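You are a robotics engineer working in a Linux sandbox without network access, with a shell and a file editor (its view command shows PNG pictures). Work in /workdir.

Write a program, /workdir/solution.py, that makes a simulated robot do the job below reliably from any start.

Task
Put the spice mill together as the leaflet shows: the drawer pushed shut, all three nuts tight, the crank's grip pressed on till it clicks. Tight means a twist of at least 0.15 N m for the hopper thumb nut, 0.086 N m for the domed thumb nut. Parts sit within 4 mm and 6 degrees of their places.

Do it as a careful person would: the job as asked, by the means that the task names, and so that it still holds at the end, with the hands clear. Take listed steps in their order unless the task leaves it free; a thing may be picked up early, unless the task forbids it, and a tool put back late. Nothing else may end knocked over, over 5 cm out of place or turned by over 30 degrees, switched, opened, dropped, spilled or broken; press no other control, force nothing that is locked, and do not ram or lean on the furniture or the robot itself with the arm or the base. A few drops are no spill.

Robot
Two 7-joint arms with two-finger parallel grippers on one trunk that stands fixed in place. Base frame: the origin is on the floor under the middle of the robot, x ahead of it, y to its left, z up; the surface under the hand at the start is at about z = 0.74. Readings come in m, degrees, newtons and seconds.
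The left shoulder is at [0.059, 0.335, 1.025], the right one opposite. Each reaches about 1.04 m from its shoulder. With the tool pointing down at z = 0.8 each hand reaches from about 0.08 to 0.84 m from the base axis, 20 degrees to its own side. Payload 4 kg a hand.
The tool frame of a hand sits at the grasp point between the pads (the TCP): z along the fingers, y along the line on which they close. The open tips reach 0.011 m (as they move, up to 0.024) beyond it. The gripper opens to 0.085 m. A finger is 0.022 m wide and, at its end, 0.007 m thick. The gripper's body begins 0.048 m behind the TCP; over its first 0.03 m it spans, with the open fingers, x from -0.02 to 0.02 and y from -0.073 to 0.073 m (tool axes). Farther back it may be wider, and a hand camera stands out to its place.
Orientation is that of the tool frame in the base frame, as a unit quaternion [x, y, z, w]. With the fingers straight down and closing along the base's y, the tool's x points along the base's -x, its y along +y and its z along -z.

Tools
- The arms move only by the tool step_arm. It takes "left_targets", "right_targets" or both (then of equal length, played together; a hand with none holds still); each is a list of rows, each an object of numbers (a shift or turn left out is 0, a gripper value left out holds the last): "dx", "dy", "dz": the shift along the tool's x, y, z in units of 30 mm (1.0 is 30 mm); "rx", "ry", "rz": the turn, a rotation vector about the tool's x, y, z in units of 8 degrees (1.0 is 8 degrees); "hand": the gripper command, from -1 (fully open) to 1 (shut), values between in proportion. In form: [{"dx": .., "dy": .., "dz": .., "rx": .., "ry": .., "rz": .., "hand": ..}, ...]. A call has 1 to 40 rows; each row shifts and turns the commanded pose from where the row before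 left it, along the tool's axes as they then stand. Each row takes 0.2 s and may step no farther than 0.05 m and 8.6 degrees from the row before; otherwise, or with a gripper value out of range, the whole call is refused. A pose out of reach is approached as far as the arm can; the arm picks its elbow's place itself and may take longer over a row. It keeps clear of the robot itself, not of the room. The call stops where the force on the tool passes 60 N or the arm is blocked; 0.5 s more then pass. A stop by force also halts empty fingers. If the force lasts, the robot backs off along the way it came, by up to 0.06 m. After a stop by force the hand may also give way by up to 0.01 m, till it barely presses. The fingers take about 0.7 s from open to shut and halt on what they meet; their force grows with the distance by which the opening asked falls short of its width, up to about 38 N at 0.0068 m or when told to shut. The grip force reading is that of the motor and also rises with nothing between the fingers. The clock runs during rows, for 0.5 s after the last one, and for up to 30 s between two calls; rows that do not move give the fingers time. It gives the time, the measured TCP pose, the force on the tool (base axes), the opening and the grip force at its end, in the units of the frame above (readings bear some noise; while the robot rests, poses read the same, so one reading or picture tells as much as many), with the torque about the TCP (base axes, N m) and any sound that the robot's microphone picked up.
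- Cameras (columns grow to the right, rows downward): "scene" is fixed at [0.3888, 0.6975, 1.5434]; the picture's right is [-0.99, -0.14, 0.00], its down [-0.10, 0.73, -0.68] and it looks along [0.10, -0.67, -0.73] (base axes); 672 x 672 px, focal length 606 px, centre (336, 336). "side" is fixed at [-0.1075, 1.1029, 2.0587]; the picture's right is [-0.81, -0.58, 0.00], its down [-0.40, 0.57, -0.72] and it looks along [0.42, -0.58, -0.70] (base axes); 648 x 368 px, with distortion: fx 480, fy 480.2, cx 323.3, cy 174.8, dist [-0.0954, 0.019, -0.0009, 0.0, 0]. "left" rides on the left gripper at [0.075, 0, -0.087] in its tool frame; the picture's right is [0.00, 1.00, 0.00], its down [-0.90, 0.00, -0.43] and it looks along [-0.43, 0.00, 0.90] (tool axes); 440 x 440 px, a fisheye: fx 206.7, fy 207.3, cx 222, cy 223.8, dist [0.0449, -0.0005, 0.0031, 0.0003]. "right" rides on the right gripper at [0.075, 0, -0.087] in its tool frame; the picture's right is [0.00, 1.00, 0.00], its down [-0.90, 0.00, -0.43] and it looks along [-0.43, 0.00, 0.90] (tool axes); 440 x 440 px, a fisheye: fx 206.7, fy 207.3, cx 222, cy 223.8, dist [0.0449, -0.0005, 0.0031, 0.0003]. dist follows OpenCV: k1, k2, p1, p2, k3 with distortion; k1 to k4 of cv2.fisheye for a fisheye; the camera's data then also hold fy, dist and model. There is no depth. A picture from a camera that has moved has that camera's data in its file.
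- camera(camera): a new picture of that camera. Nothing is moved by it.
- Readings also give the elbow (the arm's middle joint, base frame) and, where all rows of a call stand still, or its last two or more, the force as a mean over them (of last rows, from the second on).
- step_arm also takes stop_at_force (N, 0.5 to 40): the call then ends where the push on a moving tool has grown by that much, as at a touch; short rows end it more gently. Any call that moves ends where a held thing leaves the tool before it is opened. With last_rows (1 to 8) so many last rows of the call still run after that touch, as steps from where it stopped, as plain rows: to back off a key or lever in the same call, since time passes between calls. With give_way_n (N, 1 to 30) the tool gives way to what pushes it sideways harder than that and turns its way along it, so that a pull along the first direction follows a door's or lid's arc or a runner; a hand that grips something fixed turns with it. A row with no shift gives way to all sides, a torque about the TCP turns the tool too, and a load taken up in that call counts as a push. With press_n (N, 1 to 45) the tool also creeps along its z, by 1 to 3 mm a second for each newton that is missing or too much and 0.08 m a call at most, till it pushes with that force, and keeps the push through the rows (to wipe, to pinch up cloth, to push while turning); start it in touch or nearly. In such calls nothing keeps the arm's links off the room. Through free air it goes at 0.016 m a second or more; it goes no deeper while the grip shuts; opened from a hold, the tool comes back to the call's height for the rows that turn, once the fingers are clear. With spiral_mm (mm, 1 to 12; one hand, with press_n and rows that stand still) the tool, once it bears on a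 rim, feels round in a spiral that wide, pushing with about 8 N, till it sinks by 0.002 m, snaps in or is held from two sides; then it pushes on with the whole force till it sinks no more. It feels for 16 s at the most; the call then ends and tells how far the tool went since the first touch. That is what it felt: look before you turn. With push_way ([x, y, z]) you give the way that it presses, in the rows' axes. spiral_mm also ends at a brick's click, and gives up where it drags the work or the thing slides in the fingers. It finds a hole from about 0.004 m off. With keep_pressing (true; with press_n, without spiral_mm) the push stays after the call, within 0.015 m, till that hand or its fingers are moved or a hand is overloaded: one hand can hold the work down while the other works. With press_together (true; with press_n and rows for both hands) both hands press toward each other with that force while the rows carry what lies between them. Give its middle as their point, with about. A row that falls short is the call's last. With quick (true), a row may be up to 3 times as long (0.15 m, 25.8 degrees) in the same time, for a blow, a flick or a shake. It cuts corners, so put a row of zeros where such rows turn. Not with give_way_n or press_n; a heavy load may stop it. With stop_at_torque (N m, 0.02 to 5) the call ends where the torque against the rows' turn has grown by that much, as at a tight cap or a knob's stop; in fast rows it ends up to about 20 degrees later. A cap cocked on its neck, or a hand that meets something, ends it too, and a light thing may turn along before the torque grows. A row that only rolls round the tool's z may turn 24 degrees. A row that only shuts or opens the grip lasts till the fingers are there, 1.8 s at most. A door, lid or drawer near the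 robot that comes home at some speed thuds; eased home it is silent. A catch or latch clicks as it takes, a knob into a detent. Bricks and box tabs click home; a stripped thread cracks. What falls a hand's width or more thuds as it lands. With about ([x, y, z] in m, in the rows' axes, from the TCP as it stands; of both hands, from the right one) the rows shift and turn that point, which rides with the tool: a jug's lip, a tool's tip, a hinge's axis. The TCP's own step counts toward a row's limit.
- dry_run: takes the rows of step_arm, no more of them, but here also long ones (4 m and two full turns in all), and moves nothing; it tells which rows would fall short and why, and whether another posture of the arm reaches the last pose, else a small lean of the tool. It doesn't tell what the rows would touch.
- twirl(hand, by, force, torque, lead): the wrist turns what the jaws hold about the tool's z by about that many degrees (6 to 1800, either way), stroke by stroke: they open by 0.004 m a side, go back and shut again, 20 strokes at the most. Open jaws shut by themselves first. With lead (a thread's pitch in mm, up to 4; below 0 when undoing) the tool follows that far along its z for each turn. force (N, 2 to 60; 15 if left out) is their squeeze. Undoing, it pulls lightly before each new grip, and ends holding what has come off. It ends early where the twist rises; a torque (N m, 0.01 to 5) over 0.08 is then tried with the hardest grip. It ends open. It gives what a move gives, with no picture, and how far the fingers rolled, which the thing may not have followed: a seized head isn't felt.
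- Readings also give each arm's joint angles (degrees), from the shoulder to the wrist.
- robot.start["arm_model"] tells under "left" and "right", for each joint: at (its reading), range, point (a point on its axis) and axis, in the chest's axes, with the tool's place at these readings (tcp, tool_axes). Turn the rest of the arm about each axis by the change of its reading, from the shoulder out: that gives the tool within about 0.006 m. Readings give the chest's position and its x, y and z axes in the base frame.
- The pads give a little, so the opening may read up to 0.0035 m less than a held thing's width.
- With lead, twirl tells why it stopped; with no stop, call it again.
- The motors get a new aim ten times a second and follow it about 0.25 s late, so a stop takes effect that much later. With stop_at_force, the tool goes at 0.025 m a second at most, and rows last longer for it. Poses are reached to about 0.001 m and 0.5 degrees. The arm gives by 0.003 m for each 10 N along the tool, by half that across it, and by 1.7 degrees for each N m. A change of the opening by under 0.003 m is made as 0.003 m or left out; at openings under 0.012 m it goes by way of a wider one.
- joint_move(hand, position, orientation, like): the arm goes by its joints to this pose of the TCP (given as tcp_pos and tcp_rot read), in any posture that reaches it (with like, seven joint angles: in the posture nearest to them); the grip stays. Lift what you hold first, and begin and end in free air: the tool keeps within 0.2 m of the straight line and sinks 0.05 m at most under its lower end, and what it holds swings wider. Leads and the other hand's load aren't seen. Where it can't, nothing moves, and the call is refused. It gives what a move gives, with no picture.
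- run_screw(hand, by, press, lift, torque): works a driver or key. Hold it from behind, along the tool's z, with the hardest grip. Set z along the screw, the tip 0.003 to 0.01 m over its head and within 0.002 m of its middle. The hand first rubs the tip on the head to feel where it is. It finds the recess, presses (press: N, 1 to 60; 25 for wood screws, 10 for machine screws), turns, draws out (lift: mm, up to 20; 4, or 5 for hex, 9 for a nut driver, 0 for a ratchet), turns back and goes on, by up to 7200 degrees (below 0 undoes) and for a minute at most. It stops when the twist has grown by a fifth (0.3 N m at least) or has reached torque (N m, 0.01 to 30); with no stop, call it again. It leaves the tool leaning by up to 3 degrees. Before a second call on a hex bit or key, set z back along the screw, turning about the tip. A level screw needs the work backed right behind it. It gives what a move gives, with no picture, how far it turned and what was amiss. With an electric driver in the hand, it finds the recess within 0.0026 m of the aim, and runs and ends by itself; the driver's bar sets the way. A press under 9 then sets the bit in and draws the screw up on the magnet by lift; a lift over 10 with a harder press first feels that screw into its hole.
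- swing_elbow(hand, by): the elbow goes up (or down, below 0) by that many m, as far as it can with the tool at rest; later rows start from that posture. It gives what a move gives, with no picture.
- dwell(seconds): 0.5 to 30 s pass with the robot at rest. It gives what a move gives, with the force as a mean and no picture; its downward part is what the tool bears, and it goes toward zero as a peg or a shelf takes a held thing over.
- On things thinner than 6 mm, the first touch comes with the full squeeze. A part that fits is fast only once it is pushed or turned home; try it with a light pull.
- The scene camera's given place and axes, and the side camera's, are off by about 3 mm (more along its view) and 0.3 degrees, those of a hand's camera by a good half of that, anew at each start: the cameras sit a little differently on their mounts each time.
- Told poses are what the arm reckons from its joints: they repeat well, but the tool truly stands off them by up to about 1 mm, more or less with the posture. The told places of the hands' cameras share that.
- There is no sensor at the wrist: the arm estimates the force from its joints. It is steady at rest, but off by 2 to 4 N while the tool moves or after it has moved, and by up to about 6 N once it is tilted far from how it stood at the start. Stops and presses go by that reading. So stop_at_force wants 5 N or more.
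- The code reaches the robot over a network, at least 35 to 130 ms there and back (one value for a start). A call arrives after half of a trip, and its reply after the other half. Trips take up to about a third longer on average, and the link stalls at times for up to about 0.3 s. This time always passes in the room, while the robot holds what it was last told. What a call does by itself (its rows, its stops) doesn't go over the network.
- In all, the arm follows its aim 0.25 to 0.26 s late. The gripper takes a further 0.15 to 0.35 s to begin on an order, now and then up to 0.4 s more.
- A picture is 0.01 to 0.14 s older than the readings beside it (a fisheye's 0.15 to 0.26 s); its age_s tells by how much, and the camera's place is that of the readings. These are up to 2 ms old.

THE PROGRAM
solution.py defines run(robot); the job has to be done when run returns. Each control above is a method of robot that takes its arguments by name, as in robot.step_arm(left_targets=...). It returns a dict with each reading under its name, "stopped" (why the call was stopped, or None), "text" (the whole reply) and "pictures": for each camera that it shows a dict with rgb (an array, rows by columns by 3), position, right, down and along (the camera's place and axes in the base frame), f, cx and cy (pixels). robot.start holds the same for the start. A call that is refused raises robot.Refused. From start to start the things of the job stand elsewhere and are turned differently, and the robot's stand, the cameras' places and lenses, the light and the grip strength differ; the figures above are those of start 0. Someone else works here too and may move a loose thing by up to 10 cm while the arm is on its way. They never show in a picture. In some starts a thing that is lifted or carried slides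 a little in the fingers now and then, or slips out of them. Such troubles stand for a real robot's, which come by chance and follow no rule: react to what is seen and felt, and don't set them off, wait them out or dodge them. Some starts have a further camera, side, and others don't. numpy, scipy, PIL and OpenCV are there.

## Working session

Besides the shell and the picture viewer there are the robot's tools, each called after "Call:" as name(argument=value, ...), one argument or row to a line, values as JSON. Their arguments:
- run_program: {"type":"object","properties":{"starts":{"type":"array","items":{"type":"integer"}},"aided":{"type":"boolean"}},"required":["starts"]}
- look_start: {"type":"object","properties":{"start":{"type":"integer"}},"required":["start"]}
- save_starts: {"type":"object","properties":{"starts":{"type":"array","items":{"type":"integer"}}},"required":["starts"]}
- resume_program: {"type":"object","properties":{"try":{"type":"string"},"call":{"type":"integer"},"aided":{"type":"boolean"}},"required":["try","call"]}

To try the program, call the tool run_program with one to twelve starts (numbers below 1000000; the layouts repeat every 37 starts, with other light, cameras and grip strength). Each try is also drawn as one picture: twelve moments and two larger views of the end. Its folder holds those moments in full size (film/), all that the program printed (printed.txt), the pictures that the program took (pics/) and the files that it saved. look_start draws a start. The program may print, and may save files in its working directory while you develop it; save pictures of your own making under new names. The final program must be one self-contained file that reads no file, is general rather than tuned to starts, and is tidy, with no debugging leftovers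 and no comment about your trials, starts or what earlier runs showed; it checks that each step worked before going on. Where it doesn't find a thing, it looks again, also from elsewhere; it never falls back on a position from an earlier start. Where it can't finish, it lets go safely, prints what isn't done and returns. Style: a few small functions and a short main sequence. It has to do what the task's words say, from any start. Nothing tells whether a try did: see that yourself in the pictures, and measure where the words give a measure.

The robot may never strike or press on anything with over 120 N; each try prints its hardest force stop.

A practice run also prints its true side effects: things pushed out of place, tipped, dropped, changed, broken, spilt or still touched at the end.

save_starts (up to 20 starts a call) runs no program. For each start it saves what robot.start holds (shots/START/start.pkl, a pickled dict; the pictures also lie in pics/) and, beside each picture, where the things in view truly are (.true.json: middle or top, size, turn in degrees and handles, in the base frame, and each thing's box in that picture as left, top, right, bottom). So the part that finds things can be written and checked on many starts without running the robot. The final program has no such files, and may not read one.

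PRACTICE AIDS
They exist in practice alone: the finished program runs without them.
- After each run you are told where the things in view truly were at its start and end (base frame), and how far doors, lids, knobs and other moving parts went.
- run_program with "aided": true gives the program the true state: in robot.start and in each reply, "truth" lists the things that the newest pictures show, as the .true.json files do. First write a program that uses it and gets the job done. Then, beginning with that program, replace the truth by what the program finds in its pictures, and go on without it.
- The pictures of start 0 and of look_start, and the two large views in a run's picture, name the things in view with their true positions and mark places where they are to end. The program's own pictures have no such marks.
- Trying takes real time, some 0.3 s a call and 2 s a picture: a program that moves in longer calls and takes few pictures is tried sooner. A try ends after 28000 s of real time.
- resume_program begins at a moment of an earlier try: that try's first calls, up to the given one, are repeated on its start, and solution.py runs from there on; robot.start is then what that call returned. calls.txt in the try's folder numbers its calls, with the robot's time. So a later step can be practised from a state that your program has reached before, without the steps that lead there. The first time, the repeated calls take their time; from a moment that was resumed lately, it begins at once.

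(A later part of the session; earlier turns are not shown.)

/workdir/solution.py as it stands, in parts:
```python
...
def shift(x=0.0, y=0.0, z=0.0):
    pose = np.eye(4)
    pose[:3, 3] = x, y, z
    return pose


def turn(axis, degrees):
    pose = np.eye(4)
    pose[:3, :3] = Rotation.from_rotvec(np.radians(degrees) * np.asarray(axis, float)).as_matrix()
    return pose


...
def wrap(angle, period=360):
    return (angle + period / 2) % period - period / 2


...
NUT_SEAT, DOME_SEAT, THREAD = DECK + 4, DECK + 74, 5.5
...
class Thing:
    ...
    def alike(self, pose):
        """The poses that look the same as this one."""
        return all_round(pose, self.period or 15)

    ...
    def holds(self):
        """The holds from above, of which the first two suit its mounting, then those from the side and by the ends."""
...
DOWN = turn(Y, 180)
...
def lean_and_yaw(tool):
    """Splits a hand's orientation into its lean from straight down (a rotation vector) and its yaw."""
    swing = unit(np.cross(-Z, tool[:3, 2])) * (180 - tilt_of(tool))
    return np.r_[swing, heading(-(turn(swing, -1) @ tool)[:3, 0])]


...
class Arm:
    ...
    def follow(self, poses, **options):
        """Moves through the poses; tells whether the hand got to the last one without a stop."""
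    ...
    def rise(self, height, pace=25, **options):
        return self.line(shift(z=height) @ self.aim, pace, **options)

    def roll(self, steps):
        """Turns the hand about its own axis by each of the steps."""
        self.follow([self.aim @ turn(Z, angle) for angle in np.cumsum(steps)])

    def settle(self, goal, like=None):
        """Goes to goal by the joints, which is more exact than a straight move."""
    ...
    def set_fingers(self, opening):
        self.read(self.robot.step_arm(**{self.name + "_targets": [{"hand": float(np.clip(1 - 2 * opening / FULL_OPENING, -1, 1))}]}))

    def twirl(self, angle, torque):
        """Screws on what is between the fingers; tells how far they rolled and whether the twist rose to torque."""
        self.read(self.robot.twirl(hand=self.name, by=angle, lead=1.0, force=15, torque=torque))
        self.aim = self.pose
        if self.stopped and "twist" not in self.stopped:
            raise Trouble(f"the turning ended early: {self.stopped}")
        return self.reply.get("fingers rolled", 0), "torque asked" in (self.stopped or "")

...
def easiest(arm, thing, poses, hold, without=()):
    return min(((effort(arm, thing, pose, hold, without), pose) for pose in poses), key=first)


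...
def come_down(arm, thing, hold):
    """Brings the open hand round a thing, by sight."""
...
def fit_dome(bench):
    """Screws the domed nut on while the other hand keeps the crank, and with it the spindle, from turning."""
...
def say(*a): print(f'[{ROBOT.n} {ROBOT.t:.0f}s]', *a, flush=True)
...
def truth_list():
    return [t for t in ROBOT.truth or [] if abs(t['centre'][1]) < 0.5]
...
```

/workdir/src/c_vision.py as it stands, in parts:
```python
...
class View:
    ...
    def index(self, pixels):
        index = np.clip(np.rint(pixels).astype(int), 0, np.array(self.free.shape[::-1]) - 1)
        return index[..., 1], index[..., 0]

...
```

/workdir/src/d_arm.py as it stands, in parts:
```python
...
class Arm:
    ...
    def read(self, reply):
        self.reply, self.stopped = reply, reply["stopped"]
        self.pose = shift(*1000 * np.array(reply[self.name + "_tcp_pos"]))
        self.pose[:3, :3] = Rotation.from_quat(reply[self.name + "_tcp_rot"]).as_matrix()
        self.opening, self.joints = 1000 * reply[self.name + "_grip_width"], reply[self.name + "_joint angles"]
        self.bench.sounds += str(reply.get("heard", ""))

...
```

```bash
cd /workdir; d=runs/038_start77; grep "checkpoint 1\|OFFSET\|TIGHT" $d/log.txt; n=$(grep "checkpoint 10" $d/log.txt | tr -d '[' | cut -d' ' -f1); m=$(grep "checkpoint 11" $d/log.txt | tr -d '[' | cut -d' ' -f1); awk -v m=$m '($1>=m-26 && $1<=m)' $d/calllog.txt | cut -c1-330; for s in 77 82 95 98 100 103 107; do grep OFFSET runs/038_start$s/log.txt | cut -d' ' -f3- | tr '\n' ';'; echo; done
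```

```text
[372 857s] TIGHT first nut 2134.0
[440 1155s] TIGHT second nut 2130.0
[481 1213s] checkpoint 10
[510 1252s] OFFSET 0 tilts 0 4
[545 1490s] TIGHT domed nut 2189.0
[552 1508s] checkpoint 11
[557 1519s] OFFSET -6 tilts 0 0
[627 1626s] checkpoint 12
[632 1634s] checkpoint 13
526 1284.2 step_arm {'right_targets': 3} p=[568.5  21.9 945.9] w=38.4 F=[1.3, -2.2, 2.7] T=[0.33, 0.15, -0.21] j=[ 23  50 -30  52  23  82  25]  
528 1286.7 step_arm {'right_targets': 5, 'stop_at_force': 7} p=[568.2  22.3 924.6] w=38.0 F=[0.3, -0.6, 2.3] T=[0.21, 0.0, -0.11] j=[ 23  51 -29  54  23  79  24]  
529 1287.5 joint_move {'hand': 'right'} p=[568.2  22.2 924.6] w=38.0 F=[0.1, -0.9, 2.3] T=[0.25, -0.02, -0.11] j=[ 23  51 -29  54  23  79  24]  
530 1288.9 step_arm {'right_targets': 1} p=[568.2  22.3 924.7] w=23.9 F=[-0.3, -0.8, 2.3] T=[0.22, -0.1, -0.1] j=[ 23  51 -29  54  23  79  24]  
531 1290.7 step_arm {'right_targets': 6, 'press_n': 4} p=[567.9  22.4 924.6] w=23.9 F=[0.3, 1.1, 2.9] T=[-0.14, -0.09, -0.11] j=[ 26  50 -22  55  18  78  -3]  
532 1337.4 twirl {'hand': 'right', 'by': 580, 'lead': 1.0, 'force': 15, 'torque': 0.15} p=[568.2  21.9 923.7] w=35.5 F=[-0.1, 0.4, 2.4] T=[0.02, -0.11, 0.08] j=[ 32  48  -5  56   4  76 -36]  [('fingers rolled', 580.0), ('strokes', 5)]
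533 1384.2 twirl {'hand': 'right', 'by': 580, 'lead': 1.0, 'force': 15, 'torque': 0.15} p=[567.3  21.5 921.6] w=35.5 F=[0.8, -0.8, 2.2] T=[-0.01, -0.03, -0.18] j=[ 37  47   7  57  -6  75 -70]  [('fingers rolled', 580.0), ('strokes', 5)]
534 1430.7 twirl {'hand': 'right', 'by': 580, 'lead': 1.0, 'force': 15, 'torque': 0.15} p=[567.2  21.8 921.1] w=35.2 F=[0.7, -1.2, 1.3] T=[0.07, -0.01, -0.02] j=[  42   47   17   58  -13   75 -105]  [('fingers rolled', 580.0), ('strokes', 5)]
535 1434.5 step_arm {'right_targets': 12} p=[567.2  20.8 920.7] w=35.2 F=[0.2, -0.6, 2.2] T=[0.07, -0.07, 0.03] j=[ 12  60 -65  57  52  87  56]  
536 1435.7 step_arm {'right_targets': 1} p=[567.5  21.3 920.7] w=23.9 F=[-1.5, -0.7, 2.5] T=[0.12, -0.29, 0.01] j=[ 12  60 -65  57  52  87  56]  
537 1444.8 step_arm {'right_targets': 35} p=[567.5  21.8 920.3] w=23.9 F=[0.6, 0.4, 1.9] T=[0.07, 0.08, -0.03] j=[  54   53   50   59  -38   82 -106]  
538 1446.0 step_arm {'right_targets': 1} p=[567.5  21.7 920.3] w=34.4 F=[0.7, -0.1, 1.9] T=[0.05, 0.11, -0.04] j=[  54   53   50   59  -39   82 -106]  
539 1449.5 step_arm {'right_targets': 12} p=[567.6  21.5 921.4] w=34.4 F=[-0.7, -0.4, 2.0] T=[0.13, -0.11, -0.04] j=[ 14  58 -57  56  45  84  45]  
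540 1450.7 step_arm {'right_targets': 1} p=[567.1  21.1 920.9] w=23.2 F=[1.5, 1.4, 1.5] T=[0.01, -0.1, -0.12] j=[ 14  58 -57  57  45  84  45]  
541 1459.8 step_arm {'right_targets': 35} p=[567.4  21.4 920.9] w=23.2 F=[0.4, -0.3, 1.3] T=[0.18, -0.06, 0.02] j=[  52   51   42   59  -33   80 -123]  
542 1461.2 step_arm {'right_targets': 1} p=[567.4  21.4 920.9] w=34.0 F=[0.0, -0.9, 1.2] T=[0.19, -0.05, 0.07] j=[  52   51   42   59  -33   80 -123]  
543 1475.7 twirl {'hand': 'right', 'by': 580, 'lead': 1.0, 'force': 15, 'torque': 0.15} p=[567.   21.3 921.3] w=35.2 F=[0.5, -0.4, 3.1] T=[0.11, -0.06, -0.08] j=[  50   50   37   59  -29   78 -109] the twist at the wrist rose to the torque asked for [('fingers rolled', 27.0), ('strokes', 2)]
544 1487.5 twirl {'hand': 'right', 'by': 580, 'lead': 1.0, 'force': 15, 'torque': 0.15} p=[566.9  22.2 921.1] w=35.2 F=[0.2, -0.8, 1.6] T=[0.02, -0.1, -0.03] j=[  51   50   39   59  -30   78 -119] the twist at the wrist rose to the torque asked for [('fingers rolled', 2.0), ('strokes', 2)]
545 1489.5 step_arm {'right_targets': 6} p=[566.6  20.9 971.1] w=35.2 F=[-1.5, 1.1, 1.7] T=[-0.14, -0.24, -0.04] j=[  50   48   39   54  -28   85 -120]  
546 1490.9 step_arm {'right_targets': 4} p=[ 566.1   21.3 1039.6] w=35.2 F=[0.2, -1.1, 0.3] T=[0.08, 0.04, -0.05] j=[  48   47   39   42  -28   96 -123]  
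547 1501.9 joint_move {'hand': 'right'} p=[ 330.2 -419.9 1040.5] w=35.2 F=[1.6, 0.1, 1.7] T=[0.01, 0.12, -0.03] j=[-24  -2  -6 110   0  72  79]  
548 1502.7 step_arm {'right_targets': 1} p=[ 330.3 -419.9 1040.5] w=35.2 F=[1.6, -0.1, 1.4] T=[0.04, 0.11, -0.02] j=[-24  -2  -6 110   0  72  79]  
549 1503.5 joint_move {'hand': 'right'} p=[ 330.3 -419.9 1040.5] w=35.2 F=[1.6, -0.1, 1.5] T=[0.04, 0.12, -0.02] j=[-24  -2  -6 110   0  72  79]  
550 1505.0 joint_move {'hand': 'right'} p=[ 330.3 -419.9 1040.5] w=35.2 F=[1.7, -0.1, 1.4] T=[0.04, 0.13, -0.02] j=[-24  -2  -6 110   0  72  79]  
551 1506.2 step_arm {'left_targets': 1} p=[597.3 116.8 888. ] w=40.5 F=[0.7, -1.2, 0.3] T=[0.33, 0.14, 0.11] j=[ -6  61  -4  66 -51  85 -50]  
552 1507.6 step_arm {'left_targets': 4} p=[607.2 150.4 908.1] w=40.5 F=[0.4, -2.5, -0.9] T=[0.29, 0.05, 0.12] j=[ -9  60  -4  62 -50  90 -51]  
OFFSET 0 tilts 0 4;OFFSET -6 tilts 0 0;
OFFSET 0 tilts 2 5;OFFSET -6 tilts 0 0;
OFFSET 0 tilts 0 4;OFFSET -6 tilts 0 0;
OFFSET 0 tilts 0 4;OFFSET -7 tilts 0 0;
OFFSET 0 tilts 0 4;OFFSET -6 tilts 0 0;OFFSET -6 tilts 0 0;
OFFSET 0 tilts 0 4;OFFSET -6 tilts 0 0;
OFFSET 0 tilts 1 4;OFFSET -6 tilts 0 0;
```

```bash
cd /workdir; cat > exp/off2.py <<'EOF'
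def yaws(arm, tag):
    ROBOT.camera(camera='scene'); y = {t['name']: t for t in truth_list()}
    g = lambda k: y[k]['yaw'] if k in y else np.nan
    say('Y', tag, 'off %.0f' % wrap(g('mill spindle') - g('mill crank'), 90), 'sp', g('mill spindle'), 'cr', g('mill crank'), 'nut', g('domed thumb nut'),
        'tilt', y.get('mill crank', {}).get('tilt'), 'z', y.get('domed thumb nut', {}).get('centre'), 'hand %.1f' % lean_and_yaw(arm.pose)[3], 'T', arm.reply[arm.name + '_wrist_torque'], arm.stopped or '')
def tighten(arm, nut, torque, gently=False):
    _, nut.pose = easiest(arm, nut, nut.alike(nut.pose), nut.holds[0])
    come_down(arm, nut, nut.holds[0]); start = arm.aim
    def centre():
        arm.settle(shift(*start[:3, 3] - min(THREAD, nut.turned / 360) * Z) @ turn(Z, lean_and_yaw(arm.pose)[3]) @ DOWN)
    arm.set_fingers(nut.width - 3)
    arm.follow([arm.aim @ turn(Z, 6 * k) for k in range(6)], press_n=4)
    for by in (580, 580, 580, 300):
        nut.turned += arm.twirl(by, torque)[0]; centre(); yaws(arm, 'twirl %d' % nut.turned)
    arm.roll([(-90 - arm.side * arm.joints[6]) / 12] * 12); centre()
    arm.set_fingers(nut.width - 3); say('MARK', ROBOT.n); yaws(arm, 'gripped')
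    for k in range(7):
        arm.roll([22, 23, 0]); yaws(arm, 'fwd %d' % (nut.turned + 45))
        arm.roll([-15, 0]); nut.turned += 30; yaws(arm, 'back %d' % nut.turned)
        if abs(arm.reply[arm.name + '_wrist_torque'][2]) > 0.5: break
    arm.set_fingers(nut.width + 10); centre(); yaws(arm, 'open')
    for k in range(2):
        r = arm.twirl(580, torque); centre(); yaws(arm, 'final %s' % (r,))
    arm.set_fingers(0); yaws(arm, 'regrip')
    for k in range(6):
        arm.roll([-2.5, 0]); yaws(arm, 'undo')
    arm.set_fingers(nut.width + 10); centre(); yaws(arm, 'open')
    r = arm.twirl(580, torque); centre(); yaws(arm, 'again %s' % (r,))
    arm.rise(50, 10)
def main(bench, left):
    fit_dome(bench)
EOF
./b off2 runs/038_start77/ck_10.pkl; grep -c . solution.py; sed -n 481,482p runs/038_start77/calls.txt | cut -c1-150; ls runs | tail -3
```

```text
1982 lines
1639
481 1213.2 s camera
482 1215.1 s step_arm
038_start91
038_start95
038_start98
```

Call:
resume_program(
  try="038_start77",
  call=481,
  aided=true,
)

```text
start 77: the program ran to its end; ended at 1578 s after 132 calls; force stops 0; side effects: none; picture: runs/039_start77/film.png
truly, at the start (base frame, m): mill case middle [0.514, -0.007, 0.794], turned -22.0 degrees; mill drawer middle [0.466, 0.163, 0.774], turned -102.0 degrees; grinding ring middle [0.781, 0.219, 0.754], turned 158.0 degrees; mill spindle middle [0.688, 0.036, 0.795], turned -145.0 degrees; hopper middle [0.746, -0.092, 0.779], turned -102.0 degrees; mill crank middle [0.512, -0.179, 0.77], turned -91.0 degrees; hopper thumb nut middle [0.43, -0.179, 0.76], turned -97.0 degrees; hopper thumb nut middle [0.782, -0.228, 0.748], turned 108.0 degrees; domed thumb nut middle [0.563, -0.372, 0.75], turned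 18.0 degrees; crank grip middle [0.43, -0.13, 0.765], turned -169.0 degrees; grey work board middle [0.594, -0.014, 0.75], turned -91.0 degrees
truly, at the end (base frame, m): mill case middle [0.569, 0.024, 0.794], turned -77.0 degrees; mill drawer middle [0.554, 0.022, 0.782], turned -77.0 degrees; grinding ring middle [0.569, 0.025, 0.826], turned 53.0 degrees; mill spindle middle [0.57, 0.025, 0.861], turned 159.0 degrees; hopper middle [0.569, 0.025, 0.845], turned -32.0 degrees; mill crank middle [0.58, 0.066, 0.89], turned 75.0 degrees; hopper thumb nut middle [0.635, -0.017, 0.831], turned -92.0 degrees; hopper thumb nut middle [0.502, 0.066, 0.831], turned 146.0 degrees; domed thumb nut middle [0.57, 0.025, 0.902], turned -51.0 degrees; crank grip middle [0.429, -0.126, 0.766], turned 102.0 degrees; grey work board middle [0.594, -0.014, 0.75], turned -91.0 degrees; leaflet middle [0.939, -0.113, 0.873], turned -96.0 degrees
```

```bash
cd /workdir; grep " Y \|MARK\|CRASH\|Error" runs/039_start77/log.txt | cut -c1-200
```

```text
[535 1355s] Y twirl 580 off 0 sp 163.0 cr 73.0 nut 158.0 tilt 4 z [0.569, 0.024, 0.907] hand -177.1 T [0.16, 0.14, 0.09] 
[538 1402s] Y twirl 1160 off 0 sp 163.0 cr 73.0 nut -58.0 tilt 4 z [0.569, 0.024, 0.905] hand 143.0 T [0.05, 0.02, 0.01] 
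[541 1450s] Y twirl 1740 off -2 sp 162.0 cr 74.0 nut 86.0 tilt 3 z [0.57, 0.025, 0.904] hand 102.3 T [0.08, -0.04, -0.05] 
[544 1482s] Y twirl 2040 off -4 sp 159.0 cr 73.0 nut 147.0 tilt 1 z [0.569, 0.024, 0.903] hand 162.2 T [0.01, 0.09, -0.08] 
[547 1487s] MARK 547
[548 1487s] Y gripped off -4 sp 159.0 cr 73.0 nut 147.0 tilt 1 z [0.569, 0.024, 0.903] hand -57.1 T [0.27, -0.09, -0.09] 
[550 1489s] Y fwd 2085 off -5 sp 158.0 cr 73.0 nut 102.0 tilt 1 z [0.569, 0.025, 0.903] hand -101.9 T [0.11, 0.29, -0.04] 
[552 1490s] Y back 2070 off -4 sp 161.0 cr 75.0 nut 117.0 tilt 1 z [0.57, 0.025, 0.903] hand -86.9 T [-0.06, 0.0, -0.07] 
[554 1491s] Y fwd 2115 off -6 sp 158.0 cr 74.0 nut 71.0 tilt 1 z [0.57, 0.025, 0.903] hand -132.0 T [-0.13, 0.08, -0.07] 
[556 1492s] Y back 2100 off -5 sp 161.0 cr 76.0 nut 86.0 tilt 0 z [0.57, 0.024, 0.903] hand -116.8 T [-0.07, 0.02, 0.02] 
[558 1494s] Y fwd 2145 off -6 sp 158.0 cr 74.0 nut 41.0 tilt 0 z [0.571, 0.024, 0.903] hand -161.7 T [-0.14, -0.14, -0.01] 
[560 1495s] Y back 2130 off -6 sp 160.0 cr 76.0 nut 56.0 tilt 0 z [0.57, 0.024, 0.903] hand -146.6 T [0.08, -0.17, -0.15] 
[562 1497s] Y fwd 2175 off -6 sp 158.0 cr 74.0 nut 11.0 tilt 1 z [0.571, 0.024, 0.903] hand 168.5 T [0.15, -0.28, 0.05] 
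[564 1498s] Y back 2160 off -6 sp 160.0 cr 76.0 nut 18.0 tilt 1 z [0.571, 0.024, 0.902] hand -177.1 T [0.02, -0.19, -0.17] 
[566 1500s] Y fwd 2205 off -6 sp 157.0 cr 73.0 nut -25.0 tilt 1 z [0.57, 0.024, 0.902] hand 138.4 T [-0.08, -0.19, 0.16] 
[568 1501s] Y back 2190 off -6 sp 160.0 cr 76.0 nut -13.0 tilt 1 z [0.57, 0.023, 0.902] hand 153.0 T [0.1, -0.22, -0.25] 
[570 1502s] Y fwd 2235 off -6 sp 157.0 cr 73.0 nut -32.0 tilt 1 z [0.569, 0.025, 0.903] hand 108.0 T [0.32, -0.12, -0.05] 
[572 1504s] Y back 2220 off -6 sp 159.0 cr 75.0 nut -30.0 tilt 1 z [0.569, 0.025, 0.902] hand 123.0 T [-0.05, 0.05, -0.09] 
[574 1505s] Y fwd 2265 off -6 sp 157.0 cr 73.0 nut -34.0 tilt 1 z [0.569, 0.025, 0.902] hand 78.4 T [0.05, 0.0, -0.04] 
[576 1506s] Y back 2250 off -6 sp 160.0 cr 76.0 nut -31.0 tilt 1 z [0.57, 0.025, 0.902] hand 93.0 T [0.15, 0.04, -0.12] 
[579 1508s] Y open off -6 sp 159.0 cr 75.0 nut -31.0 tilt 0 z [0.57, 0.025, 0.902] hand 93.0 T [0.04, -0.12, 0.04] 
[582 1521s] Y final (2.0, True) off -6 sp 159.0 cr 75.0 nut -42.0 tilt 0 z [0.569, 0.025, 0.902] hand 84.2 T [0.21, -0.03, 0.05] 
[585 1534s] Y final (2.0, True) off -6 sp 158.0 cr 74.0 nut -50.0 tilt 0 z [0.57, 0.025, 0.902] hand 77.5 T [0.31, -0.11, -0.07] 
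[587 1536s] Y regrip off -6 sp 158.0 cr 74.0 nut -50.0 tilt 0 z [0.569, 0.025, 0.902] hand 77.5 T [0.33, -0.1, -0.07] 
[589 1537s] Y undo off -6 sp 160.0 cr 76.0 nut -48.0 tilt 0 z [0.57, 0.025, 0.902] hand 79.9 T [0.09, -0.09, -0.28] 
[591 1538s] Y undo off -6 sp 160.0 cr 76.0 nut -48.0 tilt 0 z [0.57, 0.025, 0.902] hand 82.3 T [-0.02, 0.0, -0.25] 
[593 1539s] Y undo off -6 sp 160.0 cr 76.0 nut -47.0 tilt 0 z [0.57, 0.025, 0.902] hand 84.7 T [0.1, -0.07, -0.29] 
[595 1540s] Y undo off -6 sp 160.0 cr 76.0 nut -46.0 tilt 0 z [0.57, 0.025, 0.902] hand 87.1 T [-0.1, -0.04, -0.12] 
[597 1541s] Y undo off -6 sp 160.0 cr 76.0 nut -44.0 tilt 0 z [0.57, 0.025, 0.902] hand 89.4 T [-0.04, 0.04, -0.23] 
[599 1542s] Y undo off -6 sp 160.0 cr 76.0 nut -41.0 tilt 0 z [0.57, 0.026, 0.902] hand 92.3 T [-0.12, -0.12, -0.3] 
[602 1545s] Y open off -6 sp 159.0 cr 75.0 nut -42.0 tilt 0 z [0.569, 0.025, 0.902] hand 92.5 T [-0.13, -0.17, 0.01] 
[605 1558s] Y again (2.0, True) off -6 sp 159.0 cr 75.0 nut -51.0 tilt 0 z [0.57, 0.025, 0.902] hand 85.5 T [0.2, -0.14, 0.03] 
```

```bash
cd /workdir; python3 - <<'EOF'
s=open('exp/off2.py').read()
a=s.index("    for k in range(7):"); b=s.index("    arm.rise(50, 10)")
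s=s[:a]+'''    arm.roll([20, 20, 0]); yaws(arm, 'fwd 2080')
    for k in range(3):
        arm.roll([-1] * 20); yaws(arm, 'slow back')
        arm.roll([20, 0]); yaws(arm, 'fast fwd')
    arm.roll([20, 20, 0]); yaws(arm, 'fwd 2120')
    for k in range(3):
        arm.roll([-0.5] * 40); yaws(arm, 'slow back')
        arm.roll([20, 0]); yaws(arm, 'fast fwd')
    for k in range(4):
        arm.roll([23, 0]); yaws(arm, 'fwd %d' % (2143 + 23 * k))
    arm.set_fingers(nut.width + 10); centre(); yaws(arm, 'open')
    for k in range(2):
        r = arm.twirl(580, torque); centre(); yaws(arm, 'final %s' % (r,))
'''+s[b:]
open('exp/off3.py','w').write(s)
EOF
./b off3 runs/038_start77/ck_10.pkl
```

```text
1983 lines
```

Call:
resume_program(
  try="038_start77",
  call=481,
  aided=true,
)

```text
start 77: the program ran to its end; ended at 1577 s after 120 calls; force stops 0; side effects: none; picture: runs/040_start77/film.png
truly, at the start (base frame, m): mill case middle [0.514, -0.007, 0.794], turned -22.0 degrees; mill drawer middle [0.466, 0.163, 0.774], turned -102.0 degrees; grinding ring middle [0.781, 0.219, 0.754], turned 158.0 degrees; mill spindle middle [0.688, 0.036, 0.795], turned -145.0 degrees; hopper middle [0.746, -0.092, 0.779], turned -102.0 degrees; mill crank middle [0.512, -0.179, 0.77], turned -91.0 degrees; hopper thumb nut middle [0.43, -0.179, 0.76], turned -97.0 degrees; hopper thumb nut middle [0.782, -0.228, 0.748], turned 108.0 degrees; domed thumb nut middle [0.563, -0.372, 0.75], turned 18.0 degrees; crank grip middle [0.43, -0.13, 0.765], turned -169.0 degrees; grey work board middle [0.594, -0.014, 0.75], turned -91.0 degrees
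truly, at the end (base frame, m): mill case middle [0.567, 0.022, 0.794], turned -79.0 degrees; mill drawer middle [0.553, 0.02, 0.782], turned -79.0 degrees; grinding ring middle [0.568, 0.022, 0.826], turned 51.0 degrees; mill spindle middle [0.568, 0.023, 0.861], turned 157.0 degrees; hopper middle [0.568, 0.022, 0.845], turned -33.0 degrees; mill crank middle [0.58, 0.063, 0.89], turned 73.0 degrees; hopper thumb nut middle [0.632, -0.021, 0.831], turned -93.0 degrees; hopper thumb nut middle [0.502, 0.065, 0.831], turned 145.0 degrees; domed thumb nut middle [0.568, 0.023, 0.902], turned -30.0 degrees; crank grip middle [0.429, -0.126, 0.766], turned 102.0 degrees; grey work board middle [0.594, -0.014, 0.75], turned -91.0 degrees; leaflet middle [0.939, -0.113, 0.873], turned -96.0 degrees
```

```bash
cd /workdir; grep " Y \|MARK\|CRASH\|Error" runs/040_start77/log.txt | cut -c1-200
```

```text
[535 1342s] Y twirl 580 off 0 sp 162.0 cr 72.0 nut 160.0 tilt 4 z [0.568, 0.023, 0.907] hand -178.3 T [-0.05, 0.14, -0.1] 
[538 1389s] Y twirl 1160 off 0 sp 162.0 cr 72.0 nut -55.0 tilt 4 z [0.568, 0.022, 0.905] hand 141.9 T [0.25, 0.07, 0.05] 
[541 1437s] Y twirl 1740 off -1 sp 161.0 cr 72.0 nut 89.0 tilt 4 z [0.568, 0.022, 0.904] hand 101.8 T [-0.08, -0.11, -0.04] 
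[544 1469s] Y twirl 2040 off -5 sp 157.0 cr 72.0 nut 149.0 tilt 1 z [0.568, 0.021, 0.903] hand 161.8 T [-0.16, 0.0, 0.06] 
[547 1474s] MARK 547
[548 1474s] Y gripped off -5 sp 157.0 cr 72.0 nut 149.0 tilt 1 z [0.568, 0.022, 0.903] hand -57.0 T [-0.08, -0.31, -0.11] 
[550 1476s] Y fwd 2080 off -6 sp 156.0 cr 72.0 nut 109.0 tilt 1 z [0.568, 0.022, 0.903] hand -97.2 T [-0.06, 0.09, -0.15] 
[552 1481s] Y slow back off -4 sp 160.0 cr 74.0 nut 129.0 tilt 1 z [0.568, 0.022, 0.903] hand -76.9 T [0.17, -0.06, -0.03] 
[554 1482s] Y fast fwd off -6 sp 156.0 cr 72.0 nut 109.0 tilt 1 z [0.568, 0.022, 0.903] hand -96.8 T [-0.03, -0.19, -0.01] 
[556 1486s] Y slow back off -3 sp 161.0 cr 74.0 nut 129.0 tilt 1 z [0.568, 0.022, 0.903] hand -77.0 T [0.3, -0.09, 0.04] 
[558 1488s] Y fast fwd off -6 sp 156.0 cr 72.0 nut 109.0 tilt 1 z [0.568, 0.022, 0.903] hand -96.8 T [0.17, -0.01, -0.05] 
[560 1492s] Y slow back off -4 sp 160.0 cr 74.0 nut 129.0 tilt 1 z [0.568, 0.022, 0.903] hand -77.0 T [0.14, -0.01, -0.14] 
[562 1494s] Y fast fwd off -6 sp 156.0 cr 72.0 nut 109.0 tilt 1 z [0.568, 0.022, 0.903] hand -97.0 T [-0.17, 0.06, -0.08] 
[564 1495s] Y fwd 2120 off -6 sp 156.0 cr 72.0 nut 69.0 tilt 1 z [0.568, 0.021, 0.903] hand -136.9 T [0.15, -0.05, -0.09] 
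[566 1504s] Y slow back off -4 sp 160.0 cr 74.0 nut 89.0 tilt 1 z [0.568, 0.022, 0.903] hand -117.3 T [-0.02, 0.18, -0.06] 
[568 1505s] Y fast fwd off -6 sp 156.0 cr 72.0 nut 69.0 tilt 1 z [0.568, 0.021, 0.903] hand -136.8 T [-0.02, -0.01, -0.11] 
[570 1514s] Y slow back off -4 sp 160.0 cr 74.0 nut 89.0 tilt 1 z [0.568, 0.022, 0.903] hand -117.1 T [0.08, -0.09, 0.0] 
[572 1515s] Y fast fwd off -6 sp 156.0 cr 72.0 nut 69.0 tilt 1 z [0.568, 0.022, 0.903] hand -136.9 T [0.08, 0.12, -0.03] 
[574 1524s] Y slow back off -2 sp 162.0 cr 74.0 nut 89.0 tilt 1 z [0.569, 0.022, 0.903] hand -117.2 T [0.04, -0.06, -0.13] 
[576 1525s] Y fast fwd off -6 sp 156.0 cr 72.0 nut 69.0 tilt 1 z [0.569, 0.022, 0.903] hand -136.8 T [0.14, 0.02, -0.05] 
[578 1526s] Y fwd 2143 off -6 sp 156.0 cr 72.0 nut 46.0 tilt 1 z [0.569, 0.021, 0.903] hand -159.9 T [-0.03, 0.13, -0.03] 
[580 1528s] Y fwd 2166 off -6 sp 156.0 cr 72.0 nut 23.0 tilt 1 z [0.568, 0.021, 0.903] hand 177.3 T [-0.06, -0.03, 0.02] 
[582 1529s] Y fwd 2189 off -6 sp 156.0 cr 72.0 nut 1.0 tilt 1 z [0.569, 0.021, 0.903] hand 154.3 T [-0.02, -0.06, -0.01] 
[584 1530s] Y fwd 2212 off -6 sp 155.0 cr 71.0 nut -3.0 tilt 1 z [0.567, 0.022, 0.902] hand 131.3 T [0.15, -0.29, -0.06] 
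[587 1533s] Y open off -6 sp 155.0 cr 71.0 nut -3.0 tilt 0 z [0.567, 0.022, 0.902] hand 130.8 T [0.14, 0.02, -0.02] 
[590 1545s] Y final (2.0, True) off -6 sp 157.0 cr 73.0 nut -17.0 tilt 0 z [0.568, 0.022, 0.902] hand 118.2 T [0.16, 0.02, 0.09] 
[593 1558s] Y final (2.0, True) off -6 sp 157.0 cr 73.0 nut -30.0 tilt 0 z [0.568, 0.023, 0.902] hand 108.0 T [0.16, 0.0, -0.04] 
```

```bash
cd /workdir; python3 - <<'EOF'
s=open('exp/off2.py').read()
a=s.index("    for by in (580"); b=s.index("    arm.rise(50, 10)")
s=s[:a]+'''    for by in (580, 580, 480):
        nut.turned += arm.twirl(by, torque)[0]; centre(); yaws(arm, 'twirl %d' % nut.turned)
    for k in range(3):
        arm.roll([(-90 - arm.side * arm.joints[6]) / 12] * 12); centre()
        arm.set_fingers(0)
        arm.follow([arm.aim] * 8 + [arm.aim @ turn(Z, a) for a in range(15, 211, 15)], press_n=15, stop_at_torque=0.15)
        nut.turned += 210
        yaws(arm, 'pressed %d' % nut.turned)
        centre(); yaws(arm, 'relieved')
        arm.set_fingers(nut.width + 10); yaws(arm, 'open')
    for k in range(2):
        r = arm.twirl(580, torque); centre(); yaws(arm, 'final %s' % (r,))
'''+s[b:]
open('exp/off4.py','w').write(s)
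EOF
./b off4 runs/038_start77/ck_10.pkl
```

```text
1978 lines
```

Call:
resume_program(
  try="038_start77",
  call=481,
  aided=true,
)

```text
start 77: the program ran to its end; ended at 1530 s after 100 calls; force stops 0; side effects: none; picture: runs/041_start77/film.png
truly, at the start (base frame, m): mill case middle [0.514, -0.007, 0.794], turned -22.0 degrees; mill drawer middle [0.466, 0.163, 0.774], turned -102.0 degrees; grinding ring middle [0.781, 0.219, 0.754], turned 158.0 degrees; mill spindle middle [0.688, 0.036, 0.795], turned -145.0 degrees; hopper middle [0.746, -0.092, 0.779], turned -102.0 degrees; mill crank middle [0.512, -0.179, 0.77], turned -91.0 degrees; hopper thumb nut middle [0.43, -0.179, 0.76], turned -97.0 degrees; hopper thumb nut middle [0.782, -0.228, 0.748], turned 108.0 degrees; domed thumb nut middle [0.563, -0.372, 0.75], turned 18.0 degrees; crank grip middle [0.43, -0.13, 0.765], turned -169.0 degrees; grey work board middle [0.594, -0.014, 0.75], turned -91.0 degrees
truly, at the end (base frame, m): mill case middle [0.567, 0.022, 0.794], turned -79.0 degrees; mill drawer middle [0.553, 0.02, 0.782], turned -79.0 degrees; grinding ring middle [0.568, 0.022, 0.826], turned 51.0 degrees; mill spindle middle [0.569, 0.022, 0.861], turned 159.0 degrees; hopper middle [0.568, 0.022, 0.845], turned -33.0 degrees; mill crank middle [0.58, 0.063, 0.89], turned 74.0 degrees; hopper thumb nut middle [0.632, -0.021, 0.831], turned -93.0 degrees; hopper thumb nut middle [0.502, 0.065, 0.831], turned 144.0 degrees; domed thumb nut middle [0.569, 0.022, 0.902], turned -33.0 degrees; crank grip middle [0.429, -0.126, 0.766], turned 102.0 degrees; grey work board middle [0.594, -0.014, 0.75], turned -91.0 degrees; leaflet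 middle [0.939, -0.113, 0.873], turned -96.0 degrees
```

```bash
cd /workdir; grep " Y \|MARK\|CRASH\|Error\|Refused" runs/041_start77/log.txt | cut -c1-240; tail -42 runs/041_start77/calllog.txt | grep -v camera | cut -c1-250
```

```text
[535 1342s] Y twirl 580 off 0 sp 162.0 cr 72.0 nut 159.0 tilt 4 z [0.568, 0.022, 0.907] hand -179.1 T [0.05, -0.13, 0.04] 
[538 1389s] Y twirl 1160 off 0 sp 161.0 cr 71.0 nut -59.0 tilt 4 z [0.567, 0.022, 0.905] hand 140.8 T [0.21, -0.01, 0.05] 
[541 1435s] Y twirl 1640 off 0 sp 162.0 cr 72.0 nut -176.0 tilt 4 z [0.568, 0.022, 0.904] hand -159.9 T [0.01, -0.15, -0.01] 
[546 1445s] Y pressed 1850 off 0 sp 163.0 cr 73.0 nut 137.0 tilt 4 z [0.569, 0.022, 0.904] hand -100.2 T [0.2, 0.03, -0.05] stopped in row 12 (right hand): the torque grew by the amount asked; the commanded pose is now the measured one
[548 1446s] Y relieved off 0 sp 163.0 cr 73.0 nut 137.0 tilt 5 z [0.568, 0.022, 0.904] hand -100.2 T [0.22, 0.02, 0.0] 
[550 1447s] Y open off 0 sp 163.0 cr 73.0 nut 137.0 tilt 5 z [0.568, 0.022, 0.904] hand -100.2 T [0.21, 0.04, 0.0] 
[555 1460s] Y pressed 2060 off -1 sp 161.0 cr 72.0 nut -72.0 tilt 2 z [0.569, 0.022, 0.903] hand 102.3 T [0.05, -0.16, 0.02] 
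[557 1461s] Y relieved off -2 sp 161.0 cr 73.0 nut -72.0 tilt 2 z [0.568, 0.021, 0.903] hand 102.3 T [0.18, -0.07, 0.02] 
[559 1462s] Y open off -2 sp 161.0 cr 73.0 nut -72.0 tilt 3 z [0.567, 0.022, 0.903] hand 102.2 T [0.1, -0.01, -0.03] 
[564 1477s] Y pressed 2270 off -5 sp 158.0 cr 73.0 nut 76.0 tilt 1 z [0.569, 0.023, 0.903] hand 86.8 T [0.14, 0.12, 0.03] 
[566 1478s] Y relieved off -5 sp 158.0 cr 73.0 nut 76.0 tilt 0 z [0.568, 0.021, 0.903] hand 86.8 T [-0.15, -0.19, 0.01] 
[568 1479s] Y open off -4 sp 158.0 cr 72.0 nut 76.0 tilt 0 z [0.567, 0.022, 0.903] hand 86.8 T [-0.22, -0.19, 0.01] 
[571 1505s] Y final (69.0, True) off -5 sp 159.0 cr 74.0 nut -20.0 tilt 0 z [0.568, 0.021, 0.902] hand -127.8 T [-0.16, -0.03, 0.07] 
[574 1518s] Y final (2.0, True) off -5 sp 159.0 cr 74.0 nut -33.0 tilt 0 z [0.569, 0.022, 0.902] hand -138.1 T [-0.05, 0.11, 0.03] 
524 1285.4 step_arm {'right_targets': 24} p=[567.   21.9 974.7] w=38.4 F=[0.4, -1.7, 2.0] T=[0.32, -0.04, -0.07] j=[ 24  49 -30  48  22  87  26]  
525 1286.4 joint_move {'hand': 'right'} p=[567.7  22.4 974. ] w=38.4 F=[1.1, -1.3, 1.5] T=[0.17, 0.05, -0.15] j=[ 24  49 -30  48  22  86  26]  
527 1288.3 step_arm {'right_targets': 3} p=[568.6  21.4 946.2] w=38.0 F=[-0.7, -1.4, 1.9] T=[0.09, -0.31, 0.02] j=[ 23  50 -29  52  22  82  25]  
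529 1290.8 step_arm {'right_targets': 5, 'stop_at_force': 7} p=[568.5  21.6 924.3] w=38.0 F=[0.7, 0.4, 2.8] T=[-0.03, 0.08, -0.13] j=[ 23  51 -29  55  23  79  24]  
530 1291.7 joint_move {'hand': 'right'} p=[568.4  21.7 924.4] w=38.0 F=[0.8, 0.4, 2.7] T=[-0.04, 0.1, -0.13] j=[ 23  51 -29  55  23  79  24]  
531 1292.9 step_arm {'right_targets': 1} p=[568.4  21.8 924.5] w=23.9 F=[0.7, 0.6, 2.6] T=[-0.06, 0.08, -0.11] j=[ 23  51 -29  55  23  79  24]  
532 1294.7 step_arm {'right_targets': 6, 'press_n': 4} p=[568.1  21.7 924.4] w=23.9 F=[-0.8, -1.6, 4.1] T=[0.17, -0.21, -0.07] j=[ 26  50 -22  55  17  78  -3]  
533 1340.7 twirl {'hand': 'right', 'by': 580, 'lead': 1.0, 'force': 15, 'torque': 0.15} p=[568.1  22.  923.5] w=35.5 F=[0.0, -1.4, 3.5] T=[0.06, -0.05, 0.05] j=[ 32  48  -5  56   4  76 -36]  [('fingers rolled', 580.0), ('strokes', 5)]
534 1341.6 joint_move {'hand': 'right'} p=[568.   21.9 922.6] w=35.5 F=[-0.9, -1.0, 2.1] T=[0.05, -0.13, 0.04] j=[ 32  48  -5  56   4  76 -36]  
536 1388.5 twirl {'hand': 'right', 'by': 580, 'lead': 1.0, 'force': 15, 'torque': 0.15} p=[567.7  22.  921.3] w=35.5 F=[0.6, 1.1, 1.0] T=[-0.21, 0.14, -0.03] j=[ 37  48   7  56  -6  77 -70]  [('fingers rolled', 580.0), ('strokes', 5)]
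537 1389.3 joint_move {'hand': 'right'} p=[568.   21.4 921.4] w=35.5 F=[0.0, -2.0, 1.3] T=[0.21, -0.01, 0.05] j=[ 37  48   7  56  -5  76 -71]  
539 1434.0 twirl {'hand': 'right', 'by': 480, 'lead': 1.0, 'force': 15, 'torque': 0.15} p=[568.1  21.8 920.8] w=35.2 F=[1.5, 0.2, 2.7] T=[-0.07, 0.27, 0.03] j=[ 32  49  -5  54   4  78 -17]  [('fingers rolled', 480.0), ('strokes', 5)]
540 1434.9 joint_move {'hand': 'right'} p=[568.2  21.6 919.7] w=35.2 F=[-0.8, -0.4, 2.5] T=[0.01, -0.15, -0.01] j=[ 32  48  -5  56   4  76 -16]  
542 1438.0 step_arm {'right_targets': 12} p=[568.3  21.1 919.9] w=35.2 F=[1.0, 0.2, 1.9] T=[-0.07, -0.01, -0.12] j=[ 23  51 -28  55  22  78  80]  
543 1438.9 joint_move {'hand': 'right'} p=[568.2  21.3 919.8] w=35.2 F=[1.0, 0.3, 1.8] T=[-0.08, -0.02, -0.12] j=[ 24  51 -28  55  22  78  80]  
544 1440.3 step_arm {'right_targets': 1} p=[568.2  21.4 919.9] w=23.9 F=[1.1, 0.8, 1.7] T=[-0.13, -0.07, -0.11] j=[ 24  51 -28  55  22  78  80]  
545 1444.9 step_arm {'right_targets': 22, 'press_n': 15, 'stop_at_torque': 0.15} p=[569.   21.9 919.7] w=23.9 F=[0.1, -1.0, 1.3] T=[0.2, 0.03, -0.05] j=[ 27  49 -18  56  14  76  38] stopped in row 12 (right hand): the torque grew by the amount asked;
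547 1445.8 joint_move {'hand': 'right'} p=[568.3  21.4 919.7] w=23.9 F=[1.5, 0.0, 0.8] T=[0.22, 0.02, 0.0] j=[ 27  49 -18  56  14  76  38]  
549 1447.2 step_arm {'right_targets': 1} p=[568.3  21.4 919.8] w=34.0 F=[0.8, -1.4, 1.0] T=[0.21, 0.04, 0.0] j=[ 27  49 -18  56  14  76  38]  
551 1450.3 step_arm {'right_targets': 12} p=[568.1  20.8 919.5] w=34.0 F=[0.0, 0.3, 1.1] T=[-0.13, -0.09, 0.01] j=[ 23  51 -29  56  22  78  85]  
552 1451.1 joint_move {'hand': 'right'} p=[568.   21.3 919.4] w=34.0 F=[-0.1, 0.3, 1.3] T=[-0.14, -0.1, 0.01] j=[ 23  51 -29  56  22  78  85]  
553 1452.3 step_arm {'right_targets': 1} p=[568.   21.3 919.5] w=23.9 F=[0.9, 0.6, 1.2] T=[-0.07, -0.04, -0.01] j=[ 23  51 -29  56  22  78  85]  
554 1460.0 step_arm {'right_targets': 22, 'press_n': 15, 'stop_at_torque': 0.15} p=[568.5  23.4 918.4] w=23.6 F=[-0.8, -0.3, 14.5] T=[0.05, -0.16, 0.02] j=[  42   48   18   57  -14   76 -104]  
556 1461.0 joint_move {'hand': 'right'} p=[567.9  22.2 918.6] w=23.6 F=[1.9, 1.9, 2.5] T=[0.18, -0.07, 0.02] j=[  42   48   18   57  -14   76 -104]  
558 1462.3 step_arm {'right_targets': 1} p=[568.   21.2 918.6] w=33.6 F=[1.1, -0.7, 3.7] T=[0.1, -0.01, -0.03] j=[  42   48   18   57  -14   76 -104]  
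560 1466.0 step_arm {'right_targets': 12} p=[568.1  20.8 918.7] w=33.6 F=[-0.2, 0.5, 0.7] T=[-0.15, -0.01, 0.02] j=[ 14  59 -60  55  48  86  57]  
561 1467.0 joint_move {'hand': 'right'} p=[567.8  21.6 919.3] w=33.6 F=[0.6, 0.9, 1.0] T=[-0.22, -0.04, 0.0] j=[ 15  59 -58  55  47  86  58]  
562 1468.2 step_arm {'right_targets': 1} p=[567.9  21.6 919.4] w=23.6 F=[0.4, 1.0, 1.1] T=[-0.23, -0.07, 0.0] j=[ 15  59 -58  55  47  86  58]  
563 1476.6 step_arm {'right_targets': 22, 'press_n': 15, 'stop_at_torque': 0.15} p=[569.1  23.3 918.1] w=23.6 F=[-1.2, -1.6, 14.6] T=[0.14, 0.12, 0.03] j=[  31   49   -9   56    7   76 -132]  
565 1477.8 joint_move {'hand': 'right'} p=[567.9  21.9 918.3] w=23.6 F=[1.2, 1.7, 3.8] T=[-0.15, -0.19, 0.01] j=[  31   48   -9   56    7   76 -132]  
567 1479.1 step_arm {'right_targets': 1} p=[568.3  21.2 919.1] w=34.4 F=[0.2, 1.0, 1.8] T=[-0.22, -0.19, 0.01] j=[  31   48   -9   56    7   76 -132]  
569 1503.8 twirl {'hand': 'right', 'by': 580, 'lead': 1.0, 'force': 15, 'torque': 0.15} p=[567.6  22.6 919. ] w=35.5 F=[0.4, 0.3, 2.2] T=[-0.06, 0.15, 0.03] j=[ 22  52 -32  56  26  78   3] the twist at the wrist rose to the torque asked for [('finger
570 1504.7 joint_move {'hand': 'right'} p=[568.   21.7 919. ] w=35.5 F=[-0.1, 0.6, 2.3] T=[-0.16, -0.03, 0.07] j=[ 22  52 -32  55  26  79   4]  
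572 1517.0 twirl {'hand': 'right', 'by': 580, 'lead': 1.0, 'force': 15, 'torque': 0.15} p=[566.7  22.  919. ] w=35.2 F=[0.2, -0.1, 1.7] T=[0.02, 0.07, 0.08] j=[ 23  51 -29  56  23  78  -5] the twist at the wrist rose to the torque asked for [('finger
573 1518.0 joint_move {'hand': 'right'} p=[567.7  20.9 919.1] w=35.2 F=[0.1, 0.0, 0.7] T=[-0.05, 0.11, 0.03] j=[ 23  51 -29  56  23  78  -5]  
575 1519.9 step_arm {'right_targets': 6} p=[567.8  21.8 969.1] w=35.2 F=[0.7, 1.0, 1.5] T=[-0.15, 0.05, -0.15] j=[ 24  49 -29  50  22  85  -4]  
576 dry 'every row is in reach'
577 1525.4 step_arm {'right_targets': 24} p=[ 329.  -420.3 1040.4] w=35.2 F=[-0.4, -0.7, 1.4] T=[0.08, -0.02, -0.1] j=[-41  -2 -21 109  -1  72  80]  
578 1526.3 joint_move {'hand': 'right'} p=[ 329.9 -419.9 1039.7] w=35.2 F=[-0.2, -0.7, 2.0] T=[0.07, -0.06, -0.16] j=[-41  -2 -22 109   0  72  79]  
579 1527.2 joint_move {'hand': 'right'} p=[ 329.9 -420.1 1040.1] w=35.2 F=[0.1, -0.5, 2.2] T=[0.04, -0.02, -0.16] j=[-41  -2 -22 109   0  72  79]  
580 1528.5 step_arm {'left_targets': 1} p=[596.7 116.5 888. ] w=40.5 F=[0.9, -0.6, -1.8] T=[-0.14, 0.13, 0.1] j=[ -6  60  -4  67 -51  85 -49]  
581 1530.1 step_arm {'left_targets': 5} p=[606.7 149.9 908. ] w=40.5 F=[-1.7, -0.9, -2.5] T=[-0.28, -0.17, 0.31] j=[ -9  60  -4  63 -50  90 -51]  
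```

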